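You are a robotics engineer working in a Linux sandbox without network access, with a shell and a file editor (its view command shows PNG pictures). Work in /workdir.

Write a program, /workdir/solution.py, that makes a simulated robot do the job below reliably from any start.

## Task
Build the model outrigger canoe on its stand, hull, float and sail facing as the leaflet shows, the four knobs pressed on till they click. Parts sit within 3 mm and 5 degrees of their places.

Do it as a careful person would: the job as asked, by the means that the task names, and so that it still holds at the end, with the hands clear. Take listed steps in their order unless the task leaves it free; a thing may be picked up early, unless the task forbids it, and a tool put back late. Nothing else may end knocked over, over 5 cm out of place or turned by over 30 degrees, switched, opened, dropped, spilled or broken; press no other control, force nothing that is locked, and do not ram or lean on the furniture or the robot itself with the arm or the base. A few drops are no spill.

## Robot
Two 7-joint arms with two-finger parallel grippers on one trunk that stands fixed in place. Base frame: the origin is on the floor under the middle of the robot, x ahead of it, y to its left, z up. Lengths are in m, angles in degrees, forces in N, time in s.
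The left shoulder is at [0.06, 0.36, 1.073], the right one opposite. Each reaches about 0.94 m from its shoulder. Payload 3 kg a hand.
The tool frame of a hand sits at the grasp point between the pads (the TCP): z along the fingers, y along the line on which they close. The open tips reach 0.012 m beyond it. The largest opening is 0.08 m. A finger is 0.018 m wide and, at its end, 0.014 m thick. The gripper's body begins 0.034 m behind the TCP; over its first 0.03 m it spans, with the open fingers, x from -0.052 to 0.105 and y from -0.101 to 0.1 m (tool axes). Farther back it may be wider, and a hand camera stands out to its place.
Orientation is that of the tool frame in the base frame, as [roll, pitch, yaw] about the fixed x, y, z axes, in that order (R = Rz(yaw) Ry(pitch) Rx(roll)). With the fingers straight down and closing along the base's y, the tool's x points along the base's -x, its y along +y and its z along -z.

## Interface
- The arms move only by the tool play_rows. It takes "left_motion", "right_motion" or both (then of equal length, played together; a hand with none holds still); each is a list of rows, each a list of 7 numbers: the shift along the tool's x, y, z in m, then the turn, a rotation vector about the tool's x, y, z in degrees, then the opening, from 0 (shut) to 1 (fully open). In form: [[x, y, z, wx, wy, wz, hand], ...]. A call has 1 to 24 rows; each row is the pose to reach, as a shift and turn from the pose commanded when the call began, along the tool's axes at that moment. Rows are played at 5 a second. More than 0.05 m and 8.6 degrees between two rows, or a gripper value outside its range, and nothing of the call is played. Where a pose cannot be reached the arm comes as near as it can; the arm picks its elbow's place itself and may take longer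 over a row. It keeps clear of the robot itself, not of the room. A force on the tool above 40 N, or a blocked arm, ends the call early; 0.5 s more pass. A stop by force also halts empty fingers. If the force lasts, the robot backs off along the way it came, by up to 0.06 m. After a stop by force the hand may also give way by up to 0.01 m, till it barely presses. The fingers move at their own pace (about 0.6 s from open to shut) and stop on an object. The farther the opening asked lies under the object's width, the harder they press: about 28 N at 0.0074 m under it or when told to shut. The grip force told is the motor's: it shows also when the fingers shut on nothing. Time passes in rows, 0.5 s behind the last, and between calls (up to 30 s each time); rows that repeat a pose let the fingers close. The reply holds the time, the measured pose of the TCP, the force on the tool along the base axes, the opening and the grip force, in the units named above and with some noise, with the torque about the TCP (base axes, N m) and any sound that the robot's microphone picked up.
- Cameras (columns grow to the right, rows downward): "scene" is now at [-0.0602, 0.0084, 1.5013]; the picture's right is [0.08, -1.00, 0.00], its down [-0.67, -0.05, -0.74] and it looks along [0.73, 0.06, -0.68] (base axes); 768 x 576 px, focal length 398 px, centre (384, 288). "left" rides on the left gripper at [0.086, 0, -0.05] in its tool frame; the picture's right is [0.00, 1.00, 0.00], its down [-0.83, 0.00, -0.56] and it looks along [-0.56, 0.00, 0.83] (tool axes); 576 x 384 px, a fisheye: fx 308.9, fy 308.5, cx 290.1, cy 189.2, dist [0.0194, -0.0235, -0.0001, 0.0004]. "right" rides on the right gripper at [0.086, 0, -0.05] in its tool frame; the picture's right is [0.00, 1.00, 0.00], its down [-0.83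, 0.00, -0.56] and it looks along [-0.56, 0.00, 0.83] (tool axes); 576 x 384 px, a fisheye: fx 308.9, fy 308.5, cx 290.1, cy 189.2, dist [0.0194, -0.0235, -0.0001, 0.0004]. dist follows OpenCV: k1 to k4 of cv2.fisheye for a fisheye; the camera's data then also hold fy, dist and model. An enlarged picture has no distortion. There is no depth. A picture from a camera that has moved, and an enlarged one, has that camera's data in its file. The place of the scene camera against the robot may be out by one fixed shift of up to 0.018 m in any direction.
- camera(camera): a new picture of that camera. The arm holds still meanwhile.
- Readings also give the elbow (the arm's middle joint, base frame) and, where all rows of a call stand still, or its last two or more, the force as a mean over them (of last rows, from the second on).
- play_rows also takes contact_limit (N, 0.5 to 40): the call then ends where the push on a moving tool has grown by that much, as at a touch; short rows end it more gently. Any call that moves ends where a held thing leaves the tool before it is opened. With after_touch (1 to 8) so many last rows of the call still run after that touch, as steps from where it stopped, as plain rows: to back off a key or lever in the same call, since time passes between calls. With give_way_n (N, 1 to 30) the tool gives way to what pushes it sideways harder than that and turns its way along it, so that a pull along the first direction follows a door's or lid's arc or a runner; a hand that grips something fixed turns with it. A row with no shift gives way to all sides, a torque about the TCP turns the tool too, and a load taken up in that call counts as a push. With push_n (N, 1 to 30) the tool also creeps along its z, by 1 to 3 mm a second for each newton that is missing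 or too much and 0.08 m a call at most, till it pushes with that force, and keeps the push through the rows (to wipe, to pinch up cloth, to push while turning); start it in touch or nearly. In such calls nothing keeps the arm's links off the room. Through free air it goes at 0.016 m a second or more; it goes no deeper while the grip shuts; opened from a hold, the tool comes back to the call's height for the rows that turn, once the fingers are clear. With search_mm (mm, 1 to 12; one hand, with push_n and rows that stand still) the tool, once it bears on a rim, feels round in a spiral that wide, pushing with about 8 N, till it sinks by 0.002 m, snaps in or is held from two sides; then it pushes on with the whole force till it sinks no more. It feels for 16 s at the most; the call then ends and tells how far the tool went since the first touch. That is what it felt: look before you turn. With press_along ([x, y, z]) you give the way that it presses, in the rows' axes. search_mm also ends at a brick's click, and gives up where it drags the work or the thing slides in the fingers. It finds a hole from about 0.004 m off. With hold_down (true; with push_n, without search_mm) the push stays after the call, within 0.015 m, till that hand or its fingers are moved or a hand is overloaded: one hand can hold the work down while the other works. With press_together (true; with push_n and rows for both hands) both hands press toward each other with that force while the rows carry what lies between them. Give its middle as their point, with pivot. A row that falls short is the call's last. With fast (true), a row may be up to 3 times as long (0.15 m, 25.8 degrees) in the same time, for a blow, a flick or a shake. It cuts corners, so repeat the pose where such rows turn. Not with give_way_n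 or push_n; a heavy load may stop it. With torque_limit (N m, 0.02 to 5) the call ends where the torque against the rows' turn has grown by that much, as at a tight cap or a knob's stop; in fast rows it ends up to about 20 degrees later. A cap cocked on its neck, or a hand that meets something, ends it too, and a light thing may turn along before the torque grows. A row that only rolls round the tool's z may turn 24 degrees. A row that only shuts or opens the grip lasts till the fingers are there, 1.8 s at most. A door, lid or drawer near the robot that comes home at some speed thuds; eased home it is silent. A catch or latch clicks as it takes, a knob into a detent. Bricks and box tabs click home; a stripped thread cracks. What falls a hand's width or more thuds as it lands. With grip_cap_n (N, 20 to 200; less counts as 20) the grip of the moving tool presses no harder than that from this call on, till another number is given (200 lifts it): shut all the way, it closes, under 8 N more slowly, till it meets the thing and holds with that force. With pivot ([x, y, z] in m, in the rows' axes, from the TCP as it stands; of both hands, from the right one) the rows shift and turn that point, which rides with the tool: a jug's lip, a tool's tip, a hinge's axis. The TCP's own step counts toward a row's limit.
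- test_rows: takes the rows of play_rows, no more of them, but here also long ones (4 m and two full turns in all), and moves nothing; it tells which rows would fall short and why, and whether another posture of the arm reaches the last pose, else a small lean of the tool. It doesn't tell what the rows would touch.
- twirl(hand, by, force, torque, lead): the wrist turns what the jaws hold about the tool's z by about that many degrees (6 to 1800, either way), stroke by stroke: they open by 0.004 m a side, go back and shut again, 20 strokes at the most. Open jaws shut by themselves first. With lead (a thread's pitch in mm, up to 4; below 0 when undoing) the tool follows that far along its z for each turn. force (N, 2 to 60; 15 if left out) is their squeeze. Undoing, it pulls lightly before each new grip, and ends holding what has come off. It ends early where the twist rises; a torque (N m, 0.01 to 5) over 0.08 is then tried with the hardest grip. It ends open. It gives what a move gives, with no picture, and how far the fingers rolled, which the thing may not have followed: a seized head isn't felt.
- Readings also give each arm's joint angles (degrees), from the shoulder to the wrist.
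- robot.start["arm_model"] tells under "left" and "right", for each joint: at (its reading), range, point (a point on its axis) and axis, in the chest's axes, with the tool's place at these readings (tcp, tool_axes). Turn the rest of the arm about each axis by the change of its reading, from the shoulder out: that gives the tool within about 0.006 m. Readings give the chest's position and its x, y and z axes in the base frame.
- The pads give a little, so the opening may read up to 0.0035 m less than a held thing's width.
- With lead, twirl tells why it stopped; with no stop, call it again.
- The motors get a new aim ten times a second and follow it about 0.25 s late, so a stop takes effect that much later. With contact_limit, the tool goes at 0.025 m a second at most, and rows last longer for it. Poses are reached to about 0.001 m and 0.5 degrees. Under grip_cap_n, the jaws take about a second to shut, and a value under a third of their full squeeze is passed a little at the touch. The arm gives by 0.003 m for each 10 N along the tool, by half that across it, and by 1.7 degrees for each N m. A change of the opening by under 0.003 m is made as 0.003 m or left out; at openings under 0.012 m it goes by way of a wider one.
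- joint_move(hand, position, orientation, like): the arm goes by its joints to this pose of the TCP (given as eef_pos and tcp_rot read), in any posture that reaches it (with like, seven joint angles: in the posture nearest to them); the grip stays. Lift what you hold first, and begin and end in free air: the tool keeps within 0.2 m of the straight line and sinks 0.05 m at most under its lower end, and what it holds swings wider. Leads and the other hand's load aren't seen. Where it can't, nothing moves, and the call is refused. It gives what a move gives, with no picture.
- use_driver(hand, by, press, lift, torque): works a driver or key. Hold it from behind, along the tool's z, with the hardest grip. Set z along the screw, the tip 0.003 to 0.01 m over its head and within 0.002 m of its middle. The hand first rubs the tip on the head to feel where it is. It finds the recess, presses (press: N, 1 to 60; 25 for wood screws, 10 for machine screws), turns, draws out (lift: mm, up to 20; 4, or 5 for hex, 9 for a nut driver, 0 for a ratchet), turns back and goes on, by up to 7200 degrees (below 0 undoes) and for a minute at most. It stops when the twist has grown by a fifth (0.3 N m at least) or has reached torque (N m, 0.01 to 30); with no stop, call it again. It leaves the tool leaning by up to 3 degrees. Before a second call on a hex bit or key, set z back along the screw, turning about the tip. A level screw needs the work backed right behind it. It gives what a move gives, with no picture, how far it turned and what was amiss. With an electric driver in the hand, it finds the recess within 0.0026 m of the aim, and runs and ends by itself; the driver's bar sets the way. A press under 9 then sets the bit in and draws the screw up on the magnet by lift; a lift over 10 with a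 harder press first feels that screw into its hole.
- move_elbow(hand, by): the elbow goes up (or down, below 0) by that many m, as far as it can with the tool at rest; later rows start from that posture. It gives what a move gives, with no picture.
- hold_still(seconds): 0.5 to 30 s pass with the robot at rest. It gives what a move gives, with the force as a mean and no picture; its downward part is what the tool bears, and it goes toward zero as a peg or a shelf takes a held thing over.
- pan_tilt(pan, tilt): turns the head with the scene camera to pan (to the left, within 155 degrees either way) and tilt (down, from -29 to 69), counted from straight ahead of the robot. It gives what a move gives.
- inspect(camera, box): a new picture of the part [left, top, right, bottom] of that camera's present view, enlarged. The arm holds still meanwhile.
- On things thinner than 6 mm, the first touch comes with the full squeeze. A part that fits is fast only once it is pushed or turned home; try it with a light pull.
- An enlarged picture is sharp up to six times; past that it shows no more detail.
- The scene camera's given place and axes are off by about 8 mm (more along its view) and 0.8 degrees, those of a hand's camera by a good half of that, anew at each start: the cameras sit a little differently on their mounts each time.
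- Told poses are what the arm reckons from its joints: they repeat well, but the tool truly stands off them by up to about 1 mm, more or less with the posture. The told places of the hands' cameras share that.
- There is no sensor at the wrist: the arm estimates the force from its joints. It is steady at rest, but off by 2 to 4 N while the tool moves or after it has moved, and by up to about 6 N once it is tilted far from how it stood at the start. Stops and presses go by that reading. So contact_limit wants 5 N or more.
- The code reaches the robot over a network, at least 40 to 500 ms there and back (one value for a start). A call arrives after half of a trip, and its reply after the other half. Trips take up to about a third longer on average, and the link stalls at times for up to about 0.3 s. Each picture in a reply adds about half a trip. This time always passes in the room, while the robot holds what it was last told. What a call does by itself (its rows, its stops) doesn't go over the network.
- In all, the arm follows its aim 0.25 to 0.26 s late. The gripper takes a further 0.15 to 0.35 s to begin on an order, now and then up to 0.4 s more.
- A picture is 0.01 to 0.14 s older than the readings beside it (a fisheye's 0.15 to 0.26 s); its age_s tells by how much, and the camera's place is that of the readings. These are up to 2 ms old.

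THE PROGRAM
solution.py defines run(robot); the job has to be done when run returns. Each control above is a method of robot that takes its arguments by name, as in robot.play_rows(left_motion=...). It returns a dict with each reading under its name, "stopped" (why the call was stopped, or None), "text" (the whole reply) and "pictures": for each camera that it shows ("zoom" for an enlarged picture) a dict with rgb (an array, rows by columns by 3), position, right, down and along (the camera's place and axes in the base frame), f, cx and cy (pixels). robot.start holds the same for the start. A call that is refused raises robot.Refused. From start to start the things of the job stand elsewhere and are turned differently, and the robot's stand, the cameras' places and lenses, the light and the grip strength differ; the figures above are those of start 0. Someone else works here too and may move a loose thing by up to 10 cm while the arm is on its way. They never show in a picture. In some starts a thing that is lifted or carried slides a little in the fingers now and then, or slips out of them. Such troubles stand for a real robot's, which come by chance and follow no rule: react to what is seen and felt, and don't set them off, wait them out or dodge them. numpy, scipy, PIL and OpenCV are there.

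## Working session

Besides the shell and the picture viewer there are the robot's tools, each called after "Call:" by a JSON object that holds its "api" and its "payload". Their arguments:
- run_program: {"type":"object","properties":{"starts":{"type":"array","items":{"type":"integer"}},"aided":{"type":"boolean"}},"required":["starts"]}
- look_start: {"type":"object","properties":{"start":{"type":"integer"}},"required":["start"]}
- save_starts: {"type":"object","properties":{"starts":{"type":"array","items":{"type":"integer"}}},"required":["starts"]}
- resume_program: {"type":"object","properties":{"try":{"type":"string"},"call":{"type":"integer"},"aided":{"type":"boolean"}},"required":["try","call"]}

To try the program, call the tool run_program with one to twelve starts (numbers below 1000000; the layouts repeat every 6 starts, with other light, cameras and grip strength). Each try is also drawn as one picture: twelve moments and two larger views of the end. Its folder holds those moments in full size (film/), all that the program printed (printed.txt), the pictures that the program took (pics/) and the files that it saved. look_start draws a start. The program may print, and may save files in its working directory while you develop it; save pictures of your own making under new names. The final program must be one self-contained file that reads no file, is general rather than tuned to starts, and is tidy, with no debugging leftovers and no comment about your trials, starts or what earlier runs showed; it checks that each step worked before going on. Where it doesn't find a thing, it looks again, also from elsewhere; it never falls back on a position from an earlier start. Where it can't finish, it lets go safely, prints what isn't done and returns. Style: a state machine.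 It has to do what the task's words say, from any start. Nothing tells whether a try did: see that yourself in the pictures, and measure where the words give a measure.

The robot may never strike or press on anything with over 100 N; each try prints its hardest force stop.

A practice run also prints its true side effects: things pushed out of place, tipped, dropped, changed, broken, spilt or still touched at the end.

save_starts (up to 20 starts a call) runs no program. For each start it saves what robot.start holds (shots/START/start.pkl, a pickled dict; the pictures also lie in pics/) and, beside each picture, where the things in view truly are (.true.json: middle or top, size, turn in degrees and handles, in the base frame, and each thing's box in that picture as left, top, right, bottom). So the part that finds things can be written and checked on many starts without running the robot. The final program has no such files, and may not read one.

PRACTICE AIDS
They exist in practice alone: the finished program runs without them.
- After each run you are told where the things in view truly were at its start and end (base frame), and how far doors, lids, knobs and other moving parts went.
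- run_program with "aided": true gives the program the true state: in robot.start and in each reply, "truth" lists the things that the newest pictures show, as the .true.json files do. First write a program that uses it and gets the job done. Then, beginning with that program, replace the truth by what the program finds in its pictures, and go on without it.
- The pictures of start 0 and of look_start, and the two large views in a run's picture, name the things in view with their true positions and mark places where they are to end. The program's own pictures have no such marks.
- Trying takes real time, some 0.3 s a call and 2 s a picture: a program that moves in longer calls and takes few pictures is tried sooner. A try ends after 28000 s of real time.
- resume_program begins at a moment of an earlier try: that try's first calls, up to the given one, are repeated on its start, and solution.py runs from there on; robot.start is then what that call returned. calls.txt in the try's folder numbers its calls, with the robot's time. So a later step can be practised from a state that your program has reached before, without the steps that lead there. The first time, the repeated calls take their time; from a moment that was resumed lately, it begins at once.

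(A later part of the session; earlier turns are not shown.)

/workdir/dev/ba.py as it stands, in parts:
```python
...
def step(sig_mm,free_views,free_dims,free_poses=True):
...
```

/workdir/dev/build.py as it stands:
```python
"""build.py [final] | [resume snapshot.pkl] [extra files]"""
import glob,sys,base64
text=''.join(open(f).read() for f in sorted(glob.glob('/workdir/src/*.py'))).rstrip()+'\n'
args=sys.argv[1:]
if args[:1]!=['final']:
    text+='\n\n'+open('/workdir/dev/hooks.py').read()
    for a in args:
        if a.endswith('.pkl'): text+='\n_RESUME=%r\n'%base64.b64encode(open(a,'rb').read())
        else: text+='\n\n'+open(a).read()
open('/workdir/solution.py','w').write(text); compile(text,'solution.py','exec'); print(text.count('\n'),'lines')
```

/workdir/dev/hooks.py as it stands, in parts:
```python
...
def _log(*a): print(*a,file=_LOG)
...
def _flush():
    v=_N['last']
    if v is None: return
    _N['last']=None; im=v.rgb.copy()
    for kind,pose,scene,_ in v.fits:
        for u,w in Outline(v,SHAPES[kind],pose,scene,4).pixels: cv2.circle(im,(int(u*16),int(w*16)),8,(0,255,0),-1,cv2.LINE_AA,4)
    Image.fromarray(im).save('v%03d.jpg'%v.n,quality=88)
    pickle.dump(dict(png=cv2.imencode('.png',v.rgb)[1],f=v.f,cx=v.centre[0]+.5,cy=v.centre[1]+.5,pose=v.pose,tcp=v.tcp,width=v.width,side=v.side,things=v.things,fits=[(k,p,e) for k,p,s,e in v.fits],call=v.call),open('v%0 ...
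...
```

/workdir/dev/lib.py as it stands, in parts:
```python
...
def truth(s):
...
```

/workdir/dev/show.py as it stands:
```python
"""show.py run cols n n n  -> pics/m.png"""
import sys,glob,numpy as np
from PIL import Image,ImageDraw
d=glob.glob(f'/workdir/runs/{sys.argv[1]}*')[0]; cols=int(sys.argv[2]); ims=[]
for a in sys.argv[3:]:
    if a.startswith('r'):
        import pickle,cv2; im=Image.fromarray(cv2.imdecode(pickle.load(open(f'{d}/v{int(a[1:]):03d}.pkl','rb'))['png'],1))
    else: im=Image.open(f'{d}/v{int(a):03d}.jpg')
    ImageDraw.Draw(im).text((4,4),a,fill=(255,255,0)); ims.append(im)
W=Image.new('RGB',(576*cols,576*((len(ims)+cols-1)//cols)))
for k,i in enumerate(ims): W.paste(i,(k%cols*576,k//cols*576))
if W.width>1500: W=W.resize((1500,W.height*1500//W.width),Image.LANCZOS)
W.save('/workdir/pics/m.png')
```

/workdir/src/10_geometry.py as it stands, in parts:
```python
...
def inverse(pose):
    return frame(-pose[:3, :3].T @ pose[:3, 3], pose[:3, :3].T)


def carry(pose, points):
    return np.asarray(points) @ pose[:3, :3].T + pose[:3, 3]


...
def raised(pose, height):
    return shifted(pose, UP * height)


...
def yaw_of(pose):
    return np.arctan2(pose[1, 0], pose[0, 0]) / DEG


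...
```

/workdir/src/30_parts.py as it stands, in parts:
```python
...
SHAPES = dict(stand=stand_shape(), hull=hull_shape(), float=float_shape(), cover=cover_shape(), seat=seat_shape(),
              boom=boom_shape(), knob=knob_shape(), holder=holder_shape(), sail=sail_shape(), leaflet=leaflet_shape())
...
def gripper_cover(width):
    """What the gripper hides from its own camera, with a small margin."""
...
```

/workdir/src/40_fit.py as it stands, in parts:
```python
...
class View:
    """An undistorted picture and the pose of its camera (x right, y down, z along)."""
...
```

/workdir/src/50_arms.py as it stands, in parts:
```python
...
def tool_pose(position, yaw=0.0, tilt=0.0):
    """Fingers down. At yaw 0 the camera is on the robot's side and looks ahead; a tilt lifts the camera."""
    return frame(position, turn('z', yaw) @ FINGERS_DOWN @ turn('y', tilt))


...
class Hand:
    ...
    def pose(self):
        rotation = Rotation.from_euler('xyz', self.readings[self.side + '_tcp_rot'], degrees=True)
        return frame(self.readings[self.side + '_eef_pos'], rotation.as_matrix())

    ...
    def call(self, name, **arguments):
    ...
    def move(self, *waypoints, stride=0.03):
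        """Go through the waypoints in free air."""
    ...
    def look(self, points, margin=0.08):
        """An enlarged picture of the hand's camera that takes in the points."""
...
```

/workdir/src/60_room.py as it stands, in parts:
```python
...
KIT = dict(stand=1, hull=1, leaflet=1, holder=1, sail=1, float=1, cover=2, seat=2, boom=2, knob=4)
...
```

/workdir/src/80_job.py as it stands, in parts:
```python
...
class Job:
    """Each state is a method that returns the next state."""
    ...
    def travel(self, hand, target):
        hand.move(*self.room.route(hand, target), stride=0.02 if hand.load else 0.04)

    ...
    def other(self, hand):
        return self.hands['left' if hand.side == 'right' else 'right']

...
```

Call:
{"api": "resume_program", "payload": {"try": "025_start0", "call": 260}}

```text
start 0: the program ran to its end; ended at 901 s after 264 calls; force stops 0; side effects: cn sail is still touched; picture: runs/027_start0/film.png
truly, at the start (base frame, m): canoe stand middle [0.804, 0.092, 0.751], turned -93.0 degrees; canoe hull middle [0.643, 0.061, 0.772], turned -81.0 degrees; outrigger float middle [0.865, 0.28, 0.772], turned 0.0 degrees; canoe sail middle [0.852, -0.254, 0.859], turned 155.0 degrees; deck cover middle [0.826, 0.35, 0.763], turned 163.0 degrees; canoe seat middle [0.606, 0.308, 0.749], turned -85.0 degrees; cross boom middle [0.788, -0.093, 0.745], turned -10.0 degrees; deck cover middle [0.842, 0.444, 0.763], turned 35.0 degrees; canoe seat middle [0.707, 0.4, 0.749], turned -92.0 degrees; cross boom middle [0.809, -0.151, 0.745], turned 2.0 degrees; boom knob middle [0.655, -0.194, 0.747], turned 160.0 degrees; boom knob middle [0.641, -0.245, 0.747], turned 145.0 degrees; boom knob middle [0.697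, -0.166, 0.747], turned 165.0 degrees; boom knob middle [0.706, -0.224, 0.747], turned 162.0 degrees; mast holder middle [0.796, -0.229, 0.756], turned 155.0 degrees; leaflet middle [1.037, 0.025, 0.873], turned -88.0 degrees
truly, at the end (base frame, m): canoe stand middle [0.625, 0.059, 0.751], turned -92.0 degrees; canoe hull middle [0.67, 0.058, 0.789], turned -92.0 degrees; outrigger float middle [0.576, 0.06, 0.789], turned -92.0 degrees; canoe sail middle [0.671, 0.095, 0.921], turned -93.0 degrees; deck cover middle [0.666, -0.09, 0.826], turned -92.0 degrees; canoe seat middle [0.667, -0.027, 0.802], turned -93.0 degrees; cross boom middle [0.621, 0.001, 0.808], turned 179.0 degrees; deck cover middle [0.676, 0.205, 0.826], turned 88.0 degrees; canoe seat middle [0.674, 0.143, 0.802], turned -92.0 degrees; cross boom middle [0.625, 0.118, 0.808], turned -1.0 degrees; boom knob middle [0.574, 0.002, 0.821], turned 140.0 degrees; boom knob middle [0.673, 0.116, 0.821], turned 132.0 degrees; boom knob middle [0.577, 0.118, 0.821], turned 96.0 degrees; boom knob middle [0.668, 0.0, 0.821], turned -158.0 degrees; mast holder middle [0.796, -0.229, 0.756], turned 156.0 degrees; leaflet middle [1.037, 0.025, 0.873], turned -88.0 degrees
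bow knob of the hull sits [-0.95 -0.62  1.16] [-0.43  0.29  0.08]
stern knob of the hull sits [-1.09 -0.28  1.53] [-0.23  0.04  0.06]
bow knob of the float sits [-1.16 -0.37  2.1 ] [-0.04  0.08  0.03]
stern knob of the float sits [-1.06 -0.42  1.82] [-0.35 -0.04  0.02]
trouble: the sail does not go in
```

```bash
cd /workdir; L=runs/027*/log.txt; sed -n '1,26p' $L | cut -c1-170; echo; sed -n '/== enter bow knob of the float/,/== choose/p' $L | cut -c1-170; sed -n '/== pick sail/,$p' $L | cut -c1-170 | head -75
```

```text
c261 495.2 play_rows r 2  [666.7  -1.1 829.6] yaw 28 F [-0.1 -0.1  0.9] w 15.1 g 28 j3 -6 j7 -1 ey -0.20 
c262 496.6 play_rows r 2  [666.7  -1.1 829.6] yaw 28 F [ 0.2 -0.1  1. ] w 23.1 g 0 j3 -6 j7 -1 ey -0.20 
c263 498.0 play_rows r 3  [666.9  -1.3 849.7] yaw 28 F [-0.6  0.9 -1.4] w 23.1 g 0 j3 -6 j7 -0 ey -0.21 
c264 499.6 play_rows r 2  [666.8  -1.4 850.2] yaw 28 F [ 0.1  0.3 -1.8] w 0.0 g 21 j3 -6 j7 -0 ey -0.21 
c265 view 1 right f=732
   fit knob q 0.82 c 1.00 n 104 d [-1.33 -0.64  0.77 -0.39  0.75 -0.15] sd 0.27 at [667.   -1.4 813.8] 178.0 [0.6 0.4]
c266 501.8 play_rows r 2  [667.6  -1.  844. ] yaw 28 F [ 1.3  0.3 -1.3] w 0.0 g 20 j3 -6 j7 -1 ey -0.21 
c267 502.8 play_rows r 1  [667.5  -1.1 841.7] yaw 28 F [ 0.6 -0.3  0.6] w 0.0 g 20 j3 -6 j7 -1 ey -0.21 
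c268 503.8 play_rows r 1  [667.7  -0.9 841.4] yaw 28 F [ 0.4 -0.4  4. ] w 0.0 g 20 j3 -6 j7 -1 ey -0.21 
c269 504.8 play_rows r 1  [668.3  -0.6 841.3] yaw 28 F [-0.4 -1.4  7.4] w 0.0 g 21 j3 -6 j7 -1 ey -0.21 
c270 505.8 play_rows r 1  [668.2  -0.7 841.3] yaw 28 F [ 0.2 -0.4 10.2] w 0.0 g 21 j3 -6 j7 -1 ey -0.21 
c271 506.9 play_rows r 1  [667.9  -0.8 841.2] yaw 28 F [ 0.6 -0.3 13.5] w 0.0 g 21 j3 -6 j7 -1 ey -0.21 
c272 507.9 play_rows r 1  [668.1  -0.8 841.1] yaw 28 F [ 0.1 -0.6 16.3] w 0.0 g 20 j3 -6 j7 -1 ey -0.21 
c273 508.9 play_rows r 1  [668.2  -0.7 841. ] yaw 28 F [-0.7 -1.3 18. ] w 0.0 g 21 j3 -6 j7 -1 ey -0.21 
c274 509.9 play_rows r 1  [667.9  -0.8 840.2] yaw 28 F [-0.3 -1.  20.7] w 0.0 g 20 j3 -6 j7 -1 ey -0.21 heard: snap
c275 view 2 right f=262
   fit hull q 0.85 c 0.75 n 330 d [-0.13  0.72 -0.33  0.05  0.05  0.12] sd 0.11 at [670.2  57.9 755.7] -91.7 [ 0. -0.]
c276 512.8 play_rows r 5  [666.9  -0.9 843.3] yaw 28 F [ 0.6 -0.6  0. ] w 0.0 g 21 j3 -6 j7 -1 ey -0.21 
c277 514.4 play_rows r 4  [667.4  -0.7 873.1] yaw 28 F [ 0.4 -0.2 -1.7] w 0.0 g 21 j3 -6 j7 -0 ey -0.21 
== check bow knob of the hull (call 277, 1s cpu)
c278 view 3 right f=769
   fit hull q 0.70 c 0.82 n 344 d [-0.38 -0.51 -0.03  0.   -0.02  0.01] sd 0.08 at [669.8  57.4 756. ] -91.7 [-0. -0.]
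   fit knob q 0.81 c 1.00 n 98 d [-0.95 -0.62  1.16 -0.43  0.29  0.08] sd 0.35 at [667.1  -1.2 813.1] 178.4 [0.3 0.4]
SAY bow knob of the hull sits [-0.95 -0.62  1.16] [-0.43  0.29  0.08]
== choose bow knob of the hull (call 278, 2s cpu)
== pick stern knob of the hull (call 278, 2s cpu)

== enter bow knob of the float (call 331, 22s cpu)
c332 605.4 play_rows r 4  [573.    2.6 831.6] yaw 28 F [ 1.   1.  -0.6] w 14.8 g 28 j3 -6 j7 6 ey -0.21 
SAY   sunk [ 0.05 -0.29  4.52]
c333 view 19 right f=266
   fit knob q 0.75 c 1.00 n 32 d [ 0.11  0.05 -0.02  0.19  0.13 -0.06] sd 0.53 at [572.9   2.6 816.8] 27.9 [-0.3 -0.2]
   fit float q 0.73 c 0.92 n 170 d [-0.13  0.07  0.33  0.01  1.21  0.1 ] sd 0.18 at [574.7  60.7 756.3] -92.0 [ 1.2 -0. ]
SAY   entered [-1.01 -0.14  4.46] [ 1.   1.  -0.6] 1.214669793688181
c334 607.7 play_rows r 2  [573.    2.8 829.2] yaw 28 F [ 0.1  0.6 -0.9] w 14.8 g 28 j3 -6 j7 6 ey -0.21 
c335 609.6 play_rows r 2  [572.9   2.8 829.2] yaw 28 F [ 0.2  0.9 -1. ] w 22.6 g 0 j3 -6 j7 6 ey -0.21 
c336 611.0 play_rows r 3  [572.9   2.5 848.4] yaw 28 F [ 0.2 -1.3 -1.3] w 22.6 g 0 j3 -6 j7 6 ey -0.22 
c337 612.8 play_rows r 2  [573.    2.5 848.3] yaw 28 F [ 0.1 -1.4 -1.2] w 0.0 g 23 j3 -6 j7 6 ey -0.22 
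c338 view 20 right f=726
   fit knob q 0.81 c 1.00 n 110 d [-2.39 -0.77  0.01 -0.09 -0.47 -0.03] sd 0.27 at [571.5   1.9 813.9] 27.9 [0.7 0.1]
c339 615.0 play_rows r 2  [571.2   2.6 844.7] yaw 28 F [-1.1  2.2 -0.6] w 0.0 g 22 j3 -5 j7 5 ey -0.21 
c340 616.0 play_rows r 1  [571.1   2.4 842.1] yaw 28 F [-0.8  0.9  0. ] w 0.0 g 22 j3 -5 j7 5 ey -0.21 
c341 617.0 play_rows r 1  [571.6   2.6 841.2] yaw 28 F [-1.  -0.4  2.6] w 0.0 g 22 j3 -5 j7 5 ey -0.21 
c342 618.0 play_rows r 1  [572.    2.7 841. ] yaw 28 F [-1.3 -1.   5.8] w 0.0 g 22 j3 -5 j7 5 ey -0.21 
c343 619.0 play_rows r 1  [572.1   2.6 840.8] yaw 28 F [-1.3 -1.8  9.4] w 0.0 g 22 j3 -5 j7 5 ey -0.21 
c344 620.0 play_rows r 1  [571.3   2.3 840.9] yaw 28 F [-1.  -2.5 10.9] w 0.0 g 22 j3 -5 j7 5 ey -0.21 
c345 621.1 play_rows r 1  [571.5   1.7 839.7] yaw 28 F [-0.3 -2.9 14.3] w 0.0 g 22 j3 -5 j7 5 ey -0.21 heard: snap
c346 view 21 right f=363
   fit float q 0.78 c 0.88 n 217 d [-0.47  0.05  0.65  0.07  0.43 -0.54] sd 0.13 at [574.3  60.7 756.6] -92.6 [ 0.4 -0.1]
c347 623.9 play_rows r 5  [571.1   1.8 843.9] yaw 28 F [ 0.3  0.1 -1.2] w 0.0 g 22 j3 -4 j7 5 ey -0.21 
c348 625.5 play_rows r 4  [571.1   1.9 874.4] yaw 28 F [ 0.4  0.6 -1.8] w 0.0 g 22 j3 -5 j7 5 ey -0.22 
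== check bow knob of the float (call 348, 23s cpu)
c349 view 22 right f=770
   fit float q 0.78 c 0.94 n 220 d [ 0.42 -0.25  0.01 -0.    0.    0.64] sd 0.10 at [574.7  60.5 756. ] -91.9 [0. 0.]
   fit knob q 0.81 c 1.00 n 95 d [-1.16 -0.37  2.1  -0.04  0.08  0.03] sd 0.35 at [571.6   2.1 814.1] 28.1 [0.1 0. ]
SAY bow knob of the float sits [-1.16 -0.37  2.1 ] [-0.04  0.08  0.03]
== choose bow knob of the float (call 349, 24s cpu)
== pick sail (call 385, 33s cpu)
c386 687.2 play_rows r 13  [ 801.6 -231.5 1008.2] yaw 6 F [-0.3 -1.5 -0.8] w 23.9 g 0 j3 -13 j7 -0 ey -0.30 
c387 view 32 right f=482
   fit sail q 0.79 c 0.99 n 243 d [-0.64  1.78 -1.76  0.22 -0.03 -0.21] sd 0.40 at [ 795.4 -227.5  745.9] 155.5 [ 1.3 -0.8]
c388 689.1 play_rows r 1  [ 800.2 -230.4  986.9] yaw 5 F [0.1 0.5 0.8] w 23.9 g 0 j3 -13 j7 -0 ey -0.29 
c389 view 33 right f=470
   fit sail q 0.80 c 0.99 n 242 d [ 0.22 -1.38 -0.57 -0.23  0.38 -0.12] sd 0.30 at [ 795.6 -228.9  745.3] 155.4 [ 1.7 -0.5]
c390 691.2 play_rows r 2  [ 801.9 -231.2  972.6] yaw 5 F [ 1.5 -0.1  0.1] w 23.9 g 0 j3 -12 j7 -0 ey -0.29 
c391 692.5 play_rows r 2  [ 801.8 -230.7  961.3] yaw 5 F [0.9 0.2 0.7] w 23.9 g 0 j3 -12 j7 0 ey -0.29 
c392 694.1 play_rows r 2  [ 801.9 -230.7  961.6] yaw 5 F [1.3 0.6 0.8] w 11.7 g 28 j3 -12 j7 -0 ey -0.29 
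c393 696.1 play_rows r 6  [ 801.8 -231.2 1001.7] yaw 5 F [ 0.   0.7 -2.1] w 12.0 g 28 j3 -12 j7 0 ey -0.29 
c394 view 34 right f=397
   fit sail q 0.78 c 0.99 n 236 d [-0.88  0.48 -0.77  0.08  0.23  0.03] sd 0.19 at [ 795.2 -230.1  784.9] 155.5 [ 2.2 -0.2]
== bring sail (call 394, 36s cpu)
c395 702.7 play_rows r 20  [ 671.    32.6 1056.4] yaw 117 F [-0.5 -0.8 -0.6] w 12.0 g 28 j3 7 j7 -83 ey -0.24 
c396 703.7 play_rows r 1  [ 669.6   32.2 1039. ] yaw 118 F [ 0.  -0.6 -0.9] w 12.0 g 28 j3 7 j7 -83 ey -0.24 
c397 view 35 right f=330
   fit sail q 0.66 c 0.99 n 187 d [0.24 0.2  0.83 0.53 0.19 1.05] sd 0.25 at [669.7  33.1 822.9] -90.8 [-0.  -0.4]
   fit sail q 0.68 c 0.91 n 191 d [ 2.65 -3.67  0.44 -1.07 -0.81  1.05] sd 0.26 at [672.1  29.3 822.5] -90.8 [-1.   1.2]
   fit hull q 0.74 c 0.83 n 182 d [-1.    1.84 -1.94  0.21  0.29 -0.52] sd 0.37 at [668.9  59.2 754.1] -92.8 [ 0.3 -0.2]
== align sail (call 397, 37s cpu)
c398 706.3 play_rows r 3  [ 668.6   34.9 1021. ] yaw 116 F [-0.5  1.4  0.6] w 12.0 g 28 j3 7 j7 -81 ey -0.23 
c399 view 36 right f=328
   fit sail q 0.69 c 0.94 n 187 d [ 2.23 -3.98  1.17 -0.96 -0.54  0.44] sd 0.26 at [668.9  31.7 806.1] -92.5 [-0.   0.6]
   fit sail q 0.68 c 0.95 n 187 d [ 2.15 -3.78  1.13 -0.88 -0.5   0.54] sd 0.27 at [668.8  31.9 806.1] -92.4 [0.  0.5]
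   fit hull q 0.72 c 0.70 n 203 d [ 0.62 -0.58 -1.73 -0.05  0.33  0.22] sd 0.35 at [669.5  58.6 754.3] -92.6 [0.3 0.1]
SAY   apart 2.7396451971047493 0.610548712444111
c400 708.5 play_rows r 1  [ 669.5   36.2 1020.6] yaw 116 F [-0.6  1.   0.8] w 12.0 g 28 j3 7 j7 -81 ey -0.23 
c401 view 37 right f=324
   fit sail q 0.72 c 0.94 n 190 d [ 0.76 -1.61  0.4  -0.37 -0.17  0.26] sd 0.25 at [670.3  32.8 806.1] -92.1 [-0.1  0.6]
   fit hull q 0.76 c 0.75 n 202 d [-0.17 -0.16 -1.49  0.01  0.37  0.03] sd 0.35 at [669.3  58.4 754.5] -92.5 [ 0.4 -0. ]
SAY   apart 2.551870197870648 0.8826149489224107
c402 710.5 play_rows r 1  [ 669.9   34.8 1020.6] yaw 116 F [-1.3  0.   0.4] w 12.0 g 28 j3 7 j7 -81 ey -0.24 
c403 view 38 right f=322
   fit sail q 0.71 c 0.92 n 182 d [ 0.32 -0.28 -0.53 -0.21 -0.14  0.11] sd 0.26 at [668.7  33.3 805.5] -92.5 [0.4 0.2]
   fit hull q 0.73 c 0.74 n 203 d [-0.02  0.26 -1.73  0.05  0.34  0.  ] sd 0.36 at [669.3  58.7 754.3] -92.5 [ 0.3 -0.1]
SAY   apart 1.4347109702514045 0.26777824859943405
c404 713.6 play_rows r 6  [ 668.8   36.9 1017.8] yaw 116 F [0.6 0.4 0.7] w 12.0 g 28 j3 8 j7 -81 ey -0.23 
SAY   miss [-0.74  0.73 -0.04]
c405 715.6 play_rows r 6  [ 670.4   35.6 1017.6] yaw 116 F [-0.6  0.7  0.1] w 12.0 g 28 j3 8 j7 -81 ey -0.23 
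SAY   miss [ 0.86 -0.57 -0.24]
c406 717.6 play_rows r 6  [ 669.7   36.1 1018.8] yaw 116 F [-1.2 -0.6 -0.2] w 12.0 g 28 j3 8 j7 -81 ey -0.23 
SAY   miss [0.5  0.09 0.96]
c407 719.6 play_rows r 6  [ 669.5   36.3 1017.6] yaw 116 F [-0.6  0.3 -1.3] w 12.0 g 29 j3 8 j7 -81 ey -0.23 
SAY   miss [-0.04  0.13 -0.24]
== enter sail (call 407, 39s cpu)
c408 721.2 play_rows r 4  [ 669.8   36.7 1016.7] yaw 116 F [-0.8 -0.7  8.2] w 12.0 g 29 j3 8 j7 -81 ey -0.23 
SAY   sunk [ 0.6   0.69 26.36]
c409 view 39 right f=320
   fit sail q 0.73 c 0.92 n 177 d [-0.3  -0.48  0.05 -0.16  0.05  0.57] sd 0.27 at [668.7  34.9 801.7] -91.9 [0.3 0.3]
   fit hull q 0.75 c 0.72 n 203 d [-0.5   0.02 -2.23 -0.23  1.11  0.04] sd 0.43 at [668.8  58.7 753.8] -92.5 [1.1 0.2]
SAY   entered [ 0.5   0.09 26.78] [-0.8 -0.7  8.2] 1.1304708908675591
c410 723.7 play_rows r 3  [ 669.2   36.4 1018.3] yaw 116 F [ 0.1  1.7 -1.3] w 12.0 g 28 j3 8 j7 -81 ey -0.23 
c411 view 40 right f=320
   fit sail q 0.69 c 0.92 n 179 d [ 0.07 -0.42 -0.42 -0.26 -0.1   0.17] sd 0.27 at [667.8  34.  802.8] -91.8 [0.3 0.6]
   fit sail q 0.68 c 0.91 n 178 d [ 0.01 -0.44 -0.94 -0.51 -0.21  0.09] sd 0.27 at [667.7  34.  802.3] -91.8 [0.2 0.9]
   fit hull q 0.73 c 0.72 n 205 d [ 0.53 -0.07 -1.66  0.08  0.34 -0.06] sd 0.35 at [669.3  58.6 754.3] -92.6 [ 0.3 -0.1]
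== align sail (call 411, 40s cpu)
c412 725.9 play_rows r 1  [ 669.5   33.7 1022.3] yaw 115 F [-0.5  1.3 -0.8] w 12.0 g 28 j3 8 j7 -80 ey -0.24 
c413 view 41 right f=321
   fit sail q 0.70 c 0.95 n 177 d [-0.59  1.82 -0.53  0.44  0.14 -0.09] sd 0.32 at [667.7  36.2 806.3] -92.8 [ 0.4 -0.6]
   fit sail q 0.70 c 0.95 n 178 d [-0.44  1.52 -0.65  0.28  0.06 -0.08] sd 0.31 at [667.9  35.9 806.2] -92.8 [ 0.3 -0.4]
   fit hull q 0.72 c 0.73 n 211 d [ 0.29  0.09 -1.97  0.03  0.38 -0.1 ] sd 0.34 at [669.6  58.7 754. ] -92.7 [ 0.4 -0. ]
SAY   apart 1.5274735686929382 0.4310022779047586
c414 729.1 play_rows r 6  [ 670.2   33.2 1017.7] yaw 115 F [0.1 0.1 0.4] w 12.0 g 28 j3 8 j7 -81 ey -0.24 
SAY   miss [-0.25  0.12 -0.94]
c415 731.1 play_rows r 6  [ 670.4   33.1 1018.8] yaw 115 F [-0.8  0.   0.1] w 12.0 g 28 j3 8 j7 -81 ey -0.24 
SAY   miss [-0.05  0.02  0.16]
== enter sail (call 415, 41s cpu)
c416 732.8 play_rows r 4  [ 670.8   33.  1016.6] yaw 115 F [-1.2 -0.1  6.4] w 12.0 g 28 j3 8 j7 -81 ey -0.24 
SAY   sunk [ 0.53  0.44 25.46]
c417 view 42 right f=321
   fit sail q 0.72 c 0.92 n 175 d [ 0.03 -0.47 -0.18 -0.29 -0.09  0.42] sd 0.27 at [669.2  34.7 800.3] -92.3 [ 0.2 -0.2]
   fit hull q 0.77 c 0.66 n 200 d [-0.65 -0.5  -1.6  -0.24  1.36  0.18] sd 0.40 at [669.   58.2 754.4] -92.5 [1.4 0.2]
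SAY   entered [ 0.78  0.37 24.79] [-1.2 -0.1  6.4] 1.376105533624202
```

```bash
cd /workdir; python3 dev/show.py 027 2 33 38 r38 r42; grep "sunk" runs/027*/log.txt | tail -12; grep -B1 "SAY   sunk" runs/027*/log.txt | tail -36 | grep play | cut -c1-90
```

```text
SAY   sunk [ 0.6   0.69 26.36]
SAY   sunk [ 0.53  0.44 25.46]
SAY   sunk [ 0.74 -0.25 24.9 ]
SAY   sunk [ 0.78  0.14 25.43]
SAY   sunk [ 0.22  0.21 25.46]
SAY   sunk [ 0.16  0.51 25.27]
SAY   sunk [-0.28  0.58 24.86]
SAY   sunk [ 0.58 -1.25 25.5 ]
SAY   sunk [-0.2   0.77 25.55]
SAY   sunk [ 1.08  0.32 25.52]
SAY   sunk [ 0.53  0.69 24.59]
SAY   sunk [ 0.16 -0.39 25.87]
c408 721.2 play_rows r 4  [ 669.8   36.7 1016.7] yaw 116 F [-0.8 -0.7  8.2] w 12.0 g 29 j3
c416 732.8 play_rows r 4  [ 670.8   33.  1016.6] yaw 115 F [-1.2 -0.1  6.4] w 12.0 g 28 j3
c423 741.9 play_rows r 4  [ 671.2   31.9 1016.3] yaw 114 F [-1.  -0.8  6.6] w 11.7 g 28 j3
c430 751.3 play_rows r 4  [ 670.7   32.5 1016.3] yaw 114 F [-0.3 -0.2  7.2] w 11.7 g 28 j3
c439 764.8 play_rows r 4  [ 670.8   33.3 1016.3] yaw 113 F [-1.  -0.1  6.6] w 11.7 g 28 j3
c453 788.2 play_rows r 4  [ 671.6   33.4 1016.4] yaw 113 F [ 0.1 -0.5  6.3] w 11.7 g 28 j3
c464 806.0 play_rows r 3  [ 670.6   32.  1016.4] yaw 114 F [-0.8 -0.3  5.6] w 11.7 g 28 j3
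c478 829.9 play_rows r 3  [ 671.    30.5 1016.1] yaw 114 F [ 0.7 -1.   6.2] w 11.7 g 28 j3
c489 847.5 play_rows r 4  [ 669.2   36.  1016.5] yaw 113 F [-0.2  0.2  6.6] w 11.7 g 28 j3
c499 861.3 play_rows r 3  [ 671.1   33.8 1016.5] yaw 114 F [-0.8 -0.8  5.6] w 11.7 g 28 j3
c511 880.6 play_rows r 3  [ 670.3   34.8 1016.4] yaw 114 F [0.4 0.  5. ] w 11.7 g 28 j3 7 
c522 898.5 play_rows r 4  [ 670.2   34.3 1016.4] yaw 114 F [-1.1  0.4  7.4] w 11.7 g 28 j3
```

View /workdir/pics/m.png

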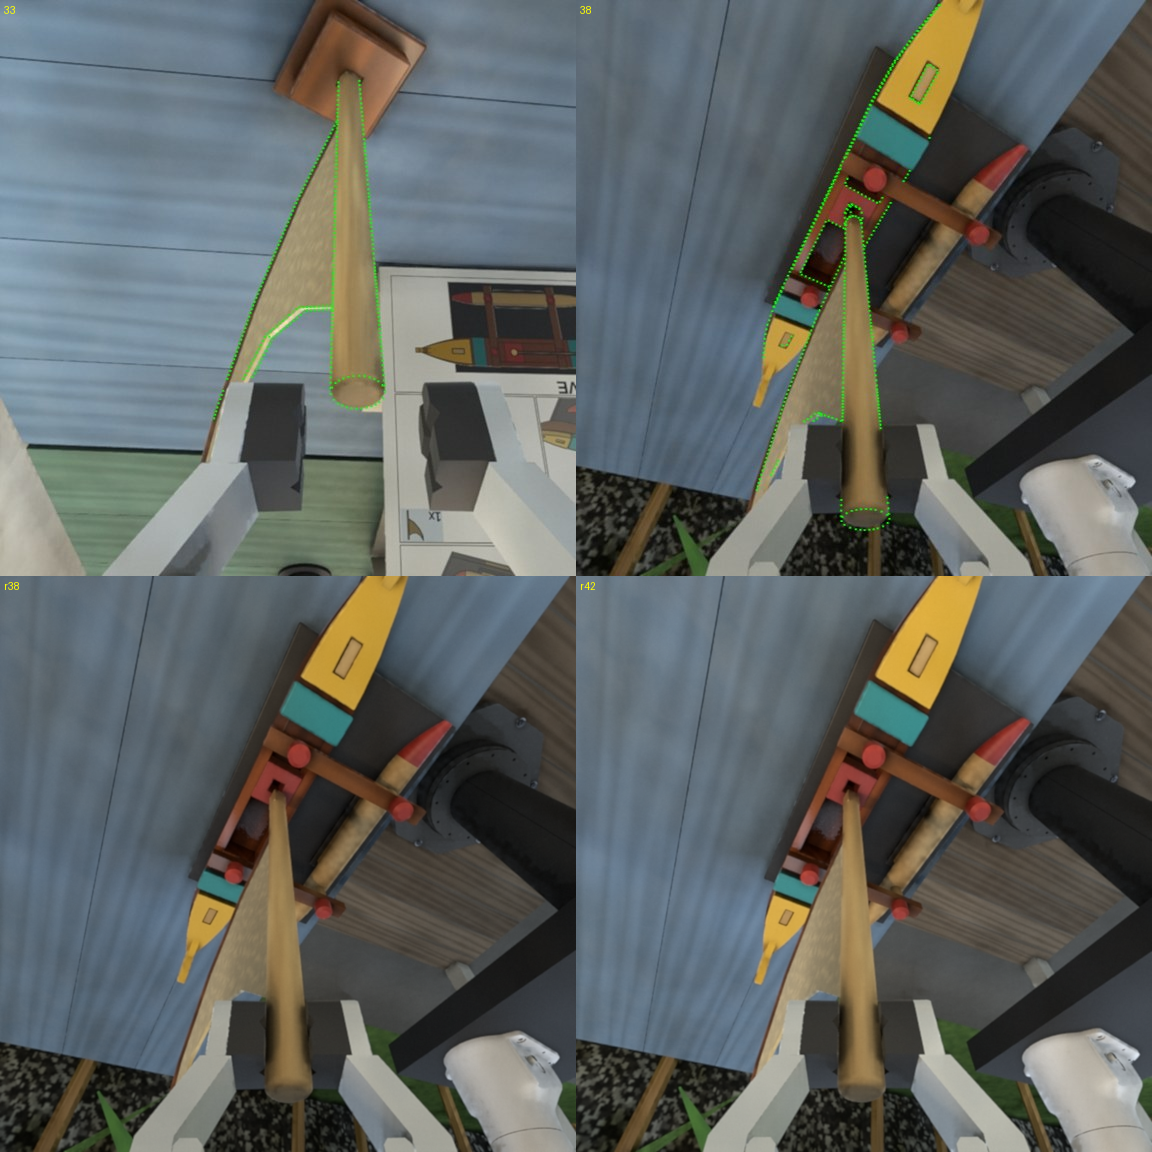

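```bash
cd /workdir; ls runs/027*/s03[89]* runs/027*/s040*; cat > dev/x.py <<'E'
def _enter(self):
    hand=self.hand; foot=self.thing.pose[:3,3]
    def zoom(h,p,half):
        local=carry(inverse(h.pose@h.mount),p); s=local[:2]/local[2]; r=np.linalg.norm(s)
        u,v=h.lens['f']*s*np.arctan(r)/r+(h.lens['cx'],h.lens['cy']); w=half*309
        pic=h.call('inspect',camera=h.side,box=[int(u-w),int(v-10),int(u+w),int(v+10)])['pictures']['zoom']
        _flush(); vw=View(pic,h.pose@h.mount,[(gripper_cover(h.width),h.pose)]); _N['view']+=1; vw.n=_N['view']; vw.fits=[]; vw.tcp=h.pose; vw.width=h.width; vw.side=h.side; vw.call=_N['call']; _N['last']=vw
        vw.things=[(t.kind,t.pose,t.step and t.step.name) for t in self.room.things]; _log('zoom',vw.n,vw.f,vw.centre)
    zoom(hand,foot,0.12); zoom(hand,foot,0.25)
    hand.move(raised(hand.pose,0.03)); foot=self.thing.pose[:3,3]
    zoom(hand,foot-(0,0,.015),0.12)
    o=self.other(hand)
    o.opening=0.08
    self.travel(o,tool_pose((0.57,0.17,0.90),yaw=130,tilt=-10))
    o.look([foot+(0,0,0.03),foot-(0,0,0.03)],0.1)
    o.look(self.thing.corners,0.1)
Job.enter=_enter
E
python3 dev/build.py runs/027_start0/s0407_enter.pkl dev/x.py
```

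```text
runs/027_start0/s0384_check.pkl
runs/027_start0/s0385_choose.pkl
runs/027_start0/s0385_pick.pkl
runs/027_start0/s0394_bring.pkl
runs/027_start0/s0397_align.pkl
runs/027_start0/s0407_enter.pkl
1587 lines
```

Call:
{"api": "resume_program", "payload": {"try": "027_start0", "call": 407}}

```text
start 0: the program ran to its end; ended at 732 s after 6 calls; force stops 0; side effects: cn sail is still touched; picture: runs/028_start0/film.png
truly, at the start (base frame, m): canoe stand middle [0.804, 0.092, 0.751], turned -93.0 degrees; canoe hull middle [0.643, 0.061, 0.772], turned -81.0 degrees; outrigger float middle [0.865, 0.28, 0.772], turned 0.0 degrees; canoe sail middle [0.852, -0.254, 0.859], turned 155.0 degrees; deck cover middle [0.826, 0.35, 0.763], turned 163.0 degrees; canoe seat middle [0.606, 0.308, 0.749], turned -85.0 degrees; cross boom middle [0.788, -0.093, 0.745], turned -10.0 degrees; deck cover middle [0.842, 0.444, 0.763], turned 35.0 degrees; canoe seat middle [0.707, 0.4, 0.749], turned -92.0 degrees; cross boom middle [0.809, -0.151, 0.745], turned 2.0 degrees; boom knob middle [0.655, -0.194, 0.747], turned 160.0 degrees; boom knob middle [0.641, -0.245, 0.747], turned 145.0 degrees; boom knob middle [0.697, -0.166, 0.747], turned 165.0 degrees; boom knob middle [0.706, -0.224, 0.747], turned 162.0 degrees; mast holder middle [0.796, -0.229, 0.756], turned 155.0 degrees; leaflet middle [1.037, 0.025, 0.873], turned -88.0 degrees
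truly, at the end (base frame, m): canoe stand middle [0.625, 0.059, 0.751], turned -92.0 degrees; canoe hull middle [0.67, 0.058, 0.789], turned -92.0 degrees; outrigger float middle [0.576, 0.06, 0.789], turned -92.0 degrees; canoe sail middle [0.669, 0.095, 0.947], turned -92.0 degrees; deck cover middle [0.665, -0.09, 0.826], turned -92.0 degrees; canoe seat middle [0.667, -0.027, 0.802], turned -93.0 degrees; cross boom middle [0.621, 0.002, 0.808], turned 178.0 degrees; deck cover middle [0.676, 0.205, 0.826], turned 88.0 degrees; canoe seat middle [0.674, 0.142, 0.802], turned -92.0 degrees; cross boom middle [0.625, 0.118, 0.808], turned -2.0 degrees; boom knob middle [0.574, 0.002, 0.821], turned 139.0 degrees; boom knob middle [0.672, 0.116, 0.821], turned 130.0 degrees; boom knob middle [0.578, 0.118, 0.821], turned 97.0 degrees; boom knob middle [0.668, 0.0, 0.821], turned -158.0 degrees; mast holder middle [0.797, -0.229, 0.756], turned 156.0 degrees; leaflet middle [1.037, 0.025, 0.873], turned -88.0 degrees
trouble: the left arm was stopped: it fell short
```

```bash
cd /workdir; cat runs/028*/log.txt | cut -c1-200; python3 dev/show.py 028 3 r1 r2 r3
```

```text
zoom 1 2148.7 [259.  936.3]
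zoom 2 1092.6 [272.2 620.5]
c410 722.0 play_rows r 2  [ 668.9   36.5 1046.7] yaw 116 F [ 0.9 -0.6 -2.2] w 12.0 g 28 j3 6 j7 -81 ey -0.23 
zoom 3 2148.7 [258.5 973.7]
c412 727.8 play_rows l 20  [ 463.3  269.  1013. ] yaw -140 F [-1.1 -0.4  0.4] w 80.1 g 0 j3 -65 j7 -100 ey 0.55 
c413 731.5 play_rows l 18  [497.3 170.  986.8] yaw 130 F [-0.7  1.2  0.1] w 80.1 g 0 j3 -85 j7 -170 ey 0.51 left hand out of reach, approached as far as the arm can: row 14 (row 14: the arm would meet
SAY trouble: the left arm was stopped: it fell short
```

View /workdir/pics/m.png

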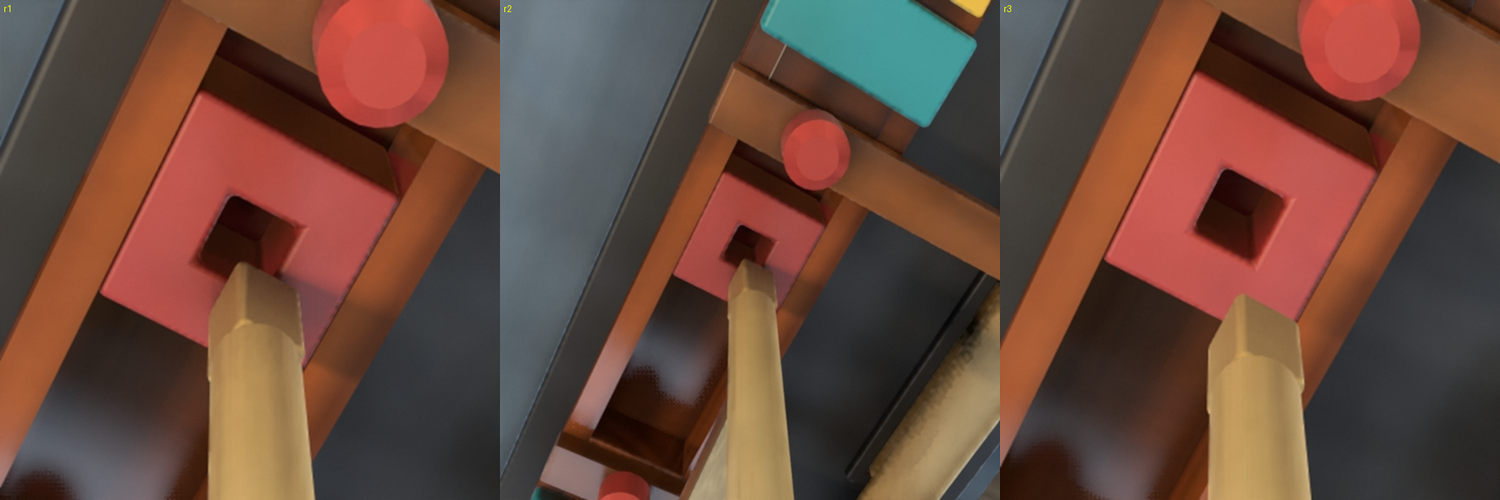

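```bash
cd /workdir; cat > /tmp/a.py <<'E'
exec(open('/workdir/dev/lib.py').read())
for s in range(6):
    T=truth(s); print('--',s)
    d={}
    for k,p in T:
        m=carry(p,SHAPES[k].middle*[1,1,0]); d.setdefault(k,[]).append('(%d,%d,%d)'%(round(m[0]*1e3),round(m[1]*1e3),round(yaw_of(p))))
    print('  '.join(k+' '+' '.join(sorted(d.get(k,[]))) for k in KIT))
E
python3 /tmp/a.py; grep -h "table 0" runs/0*/log.txt | sort | uniq | head
```

```text
-- 0
stand (804,92,-93)  hull (643,61,-81)  leaflet (1037,25,-88)  holder (796,-229,155)  sail (849,-254,155)  float (865,280,0)  cover (826,350,163) (842,444,35)  seat (606,308,-85) (707,400,-92)  boom (788,-93,-10) (809,-151,2)  knob (641,-245,145) (655,-194,160) (697,-166,165) (706,-224,162)
-- 1
stand (829,74,-77)  hull (624,56,-91)  leaflet   holder (796,-249,153)  sail (849,-276,153)  float (812,268,-1)  cover (804,460,37) (874,346,-153)  seat (630,388,-99) (780,332,-109)  boom (802,-104,-8) (805,-150,2)  knob (598,-184,168) (636,-168,179) (667,-217,169) (681,-155,169)
-- 2
stand (812,76,-86)  hull (673,27,-91)  leaflet   holder   sail (861,-255,171)  float (950,273,5)  cover (785,361,176) (894,451,29)  seat (649,298,-108) (660,367,-65)  boom (805,-115,-2) (828,-168,6)  knob (613,-61,-162) (623,-209,-152) (672,-231,158) (708,-278,-169)
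-- 3
stand (808,98,-98)  hull (662,77,-91)  leaflet   holder (836,-227,152)  sail (888,-255,152)  float (843,269,-2)  cover (722,469,18) (823,354,-171)  seat (615,337,-80) (825,443,-130)  boom (795,-152,1) (871,-83,0)  knob (579,-171,-155) (675,-149,158) (722,-78,-142) (742,-294,-170)
-- 4
stand (800,99,-92)  hull (635,71,-97)  leaflet   holder (815,-240,-153)  sail (868,-213,-153)  float (833,268,-4)  cover (827,451,-20) (925,349,180)  seat (707,359,-120) (824,335,-54)  boom (776,-70,0) (808,-151,0)  knob (618,-224,-153) (669,-166,175) (677,-199,-176) (733,-107,-155)
-- 5
stand (806,91,-96)  hull (654,50,-95)  leaflet   holder (798,-285,-175)  sail (857,-280,-175)  float (806,269,2)  cover (792,344,170) (804,452,34)  seat (631,345,-79) (668,400,-81)  boom (801,-88,0) (855,-143,6)  knob (629,-207,170) (673,-229,167) (755,-181,-156) (807,-208,-161)
    table 0.74 0.5250701052850419 -0.5353418148029585 0.6934138483515252
    table 0.74 0.5251909366287696 -0.5352408105184203 0.6924072266308696
    table 0.74 0.5253947366417511 -0.5355801893226717 0.6940606635258831
    table 0.74 0.5256259131320843 -0.5358425310522006 0.6926320379997272
```

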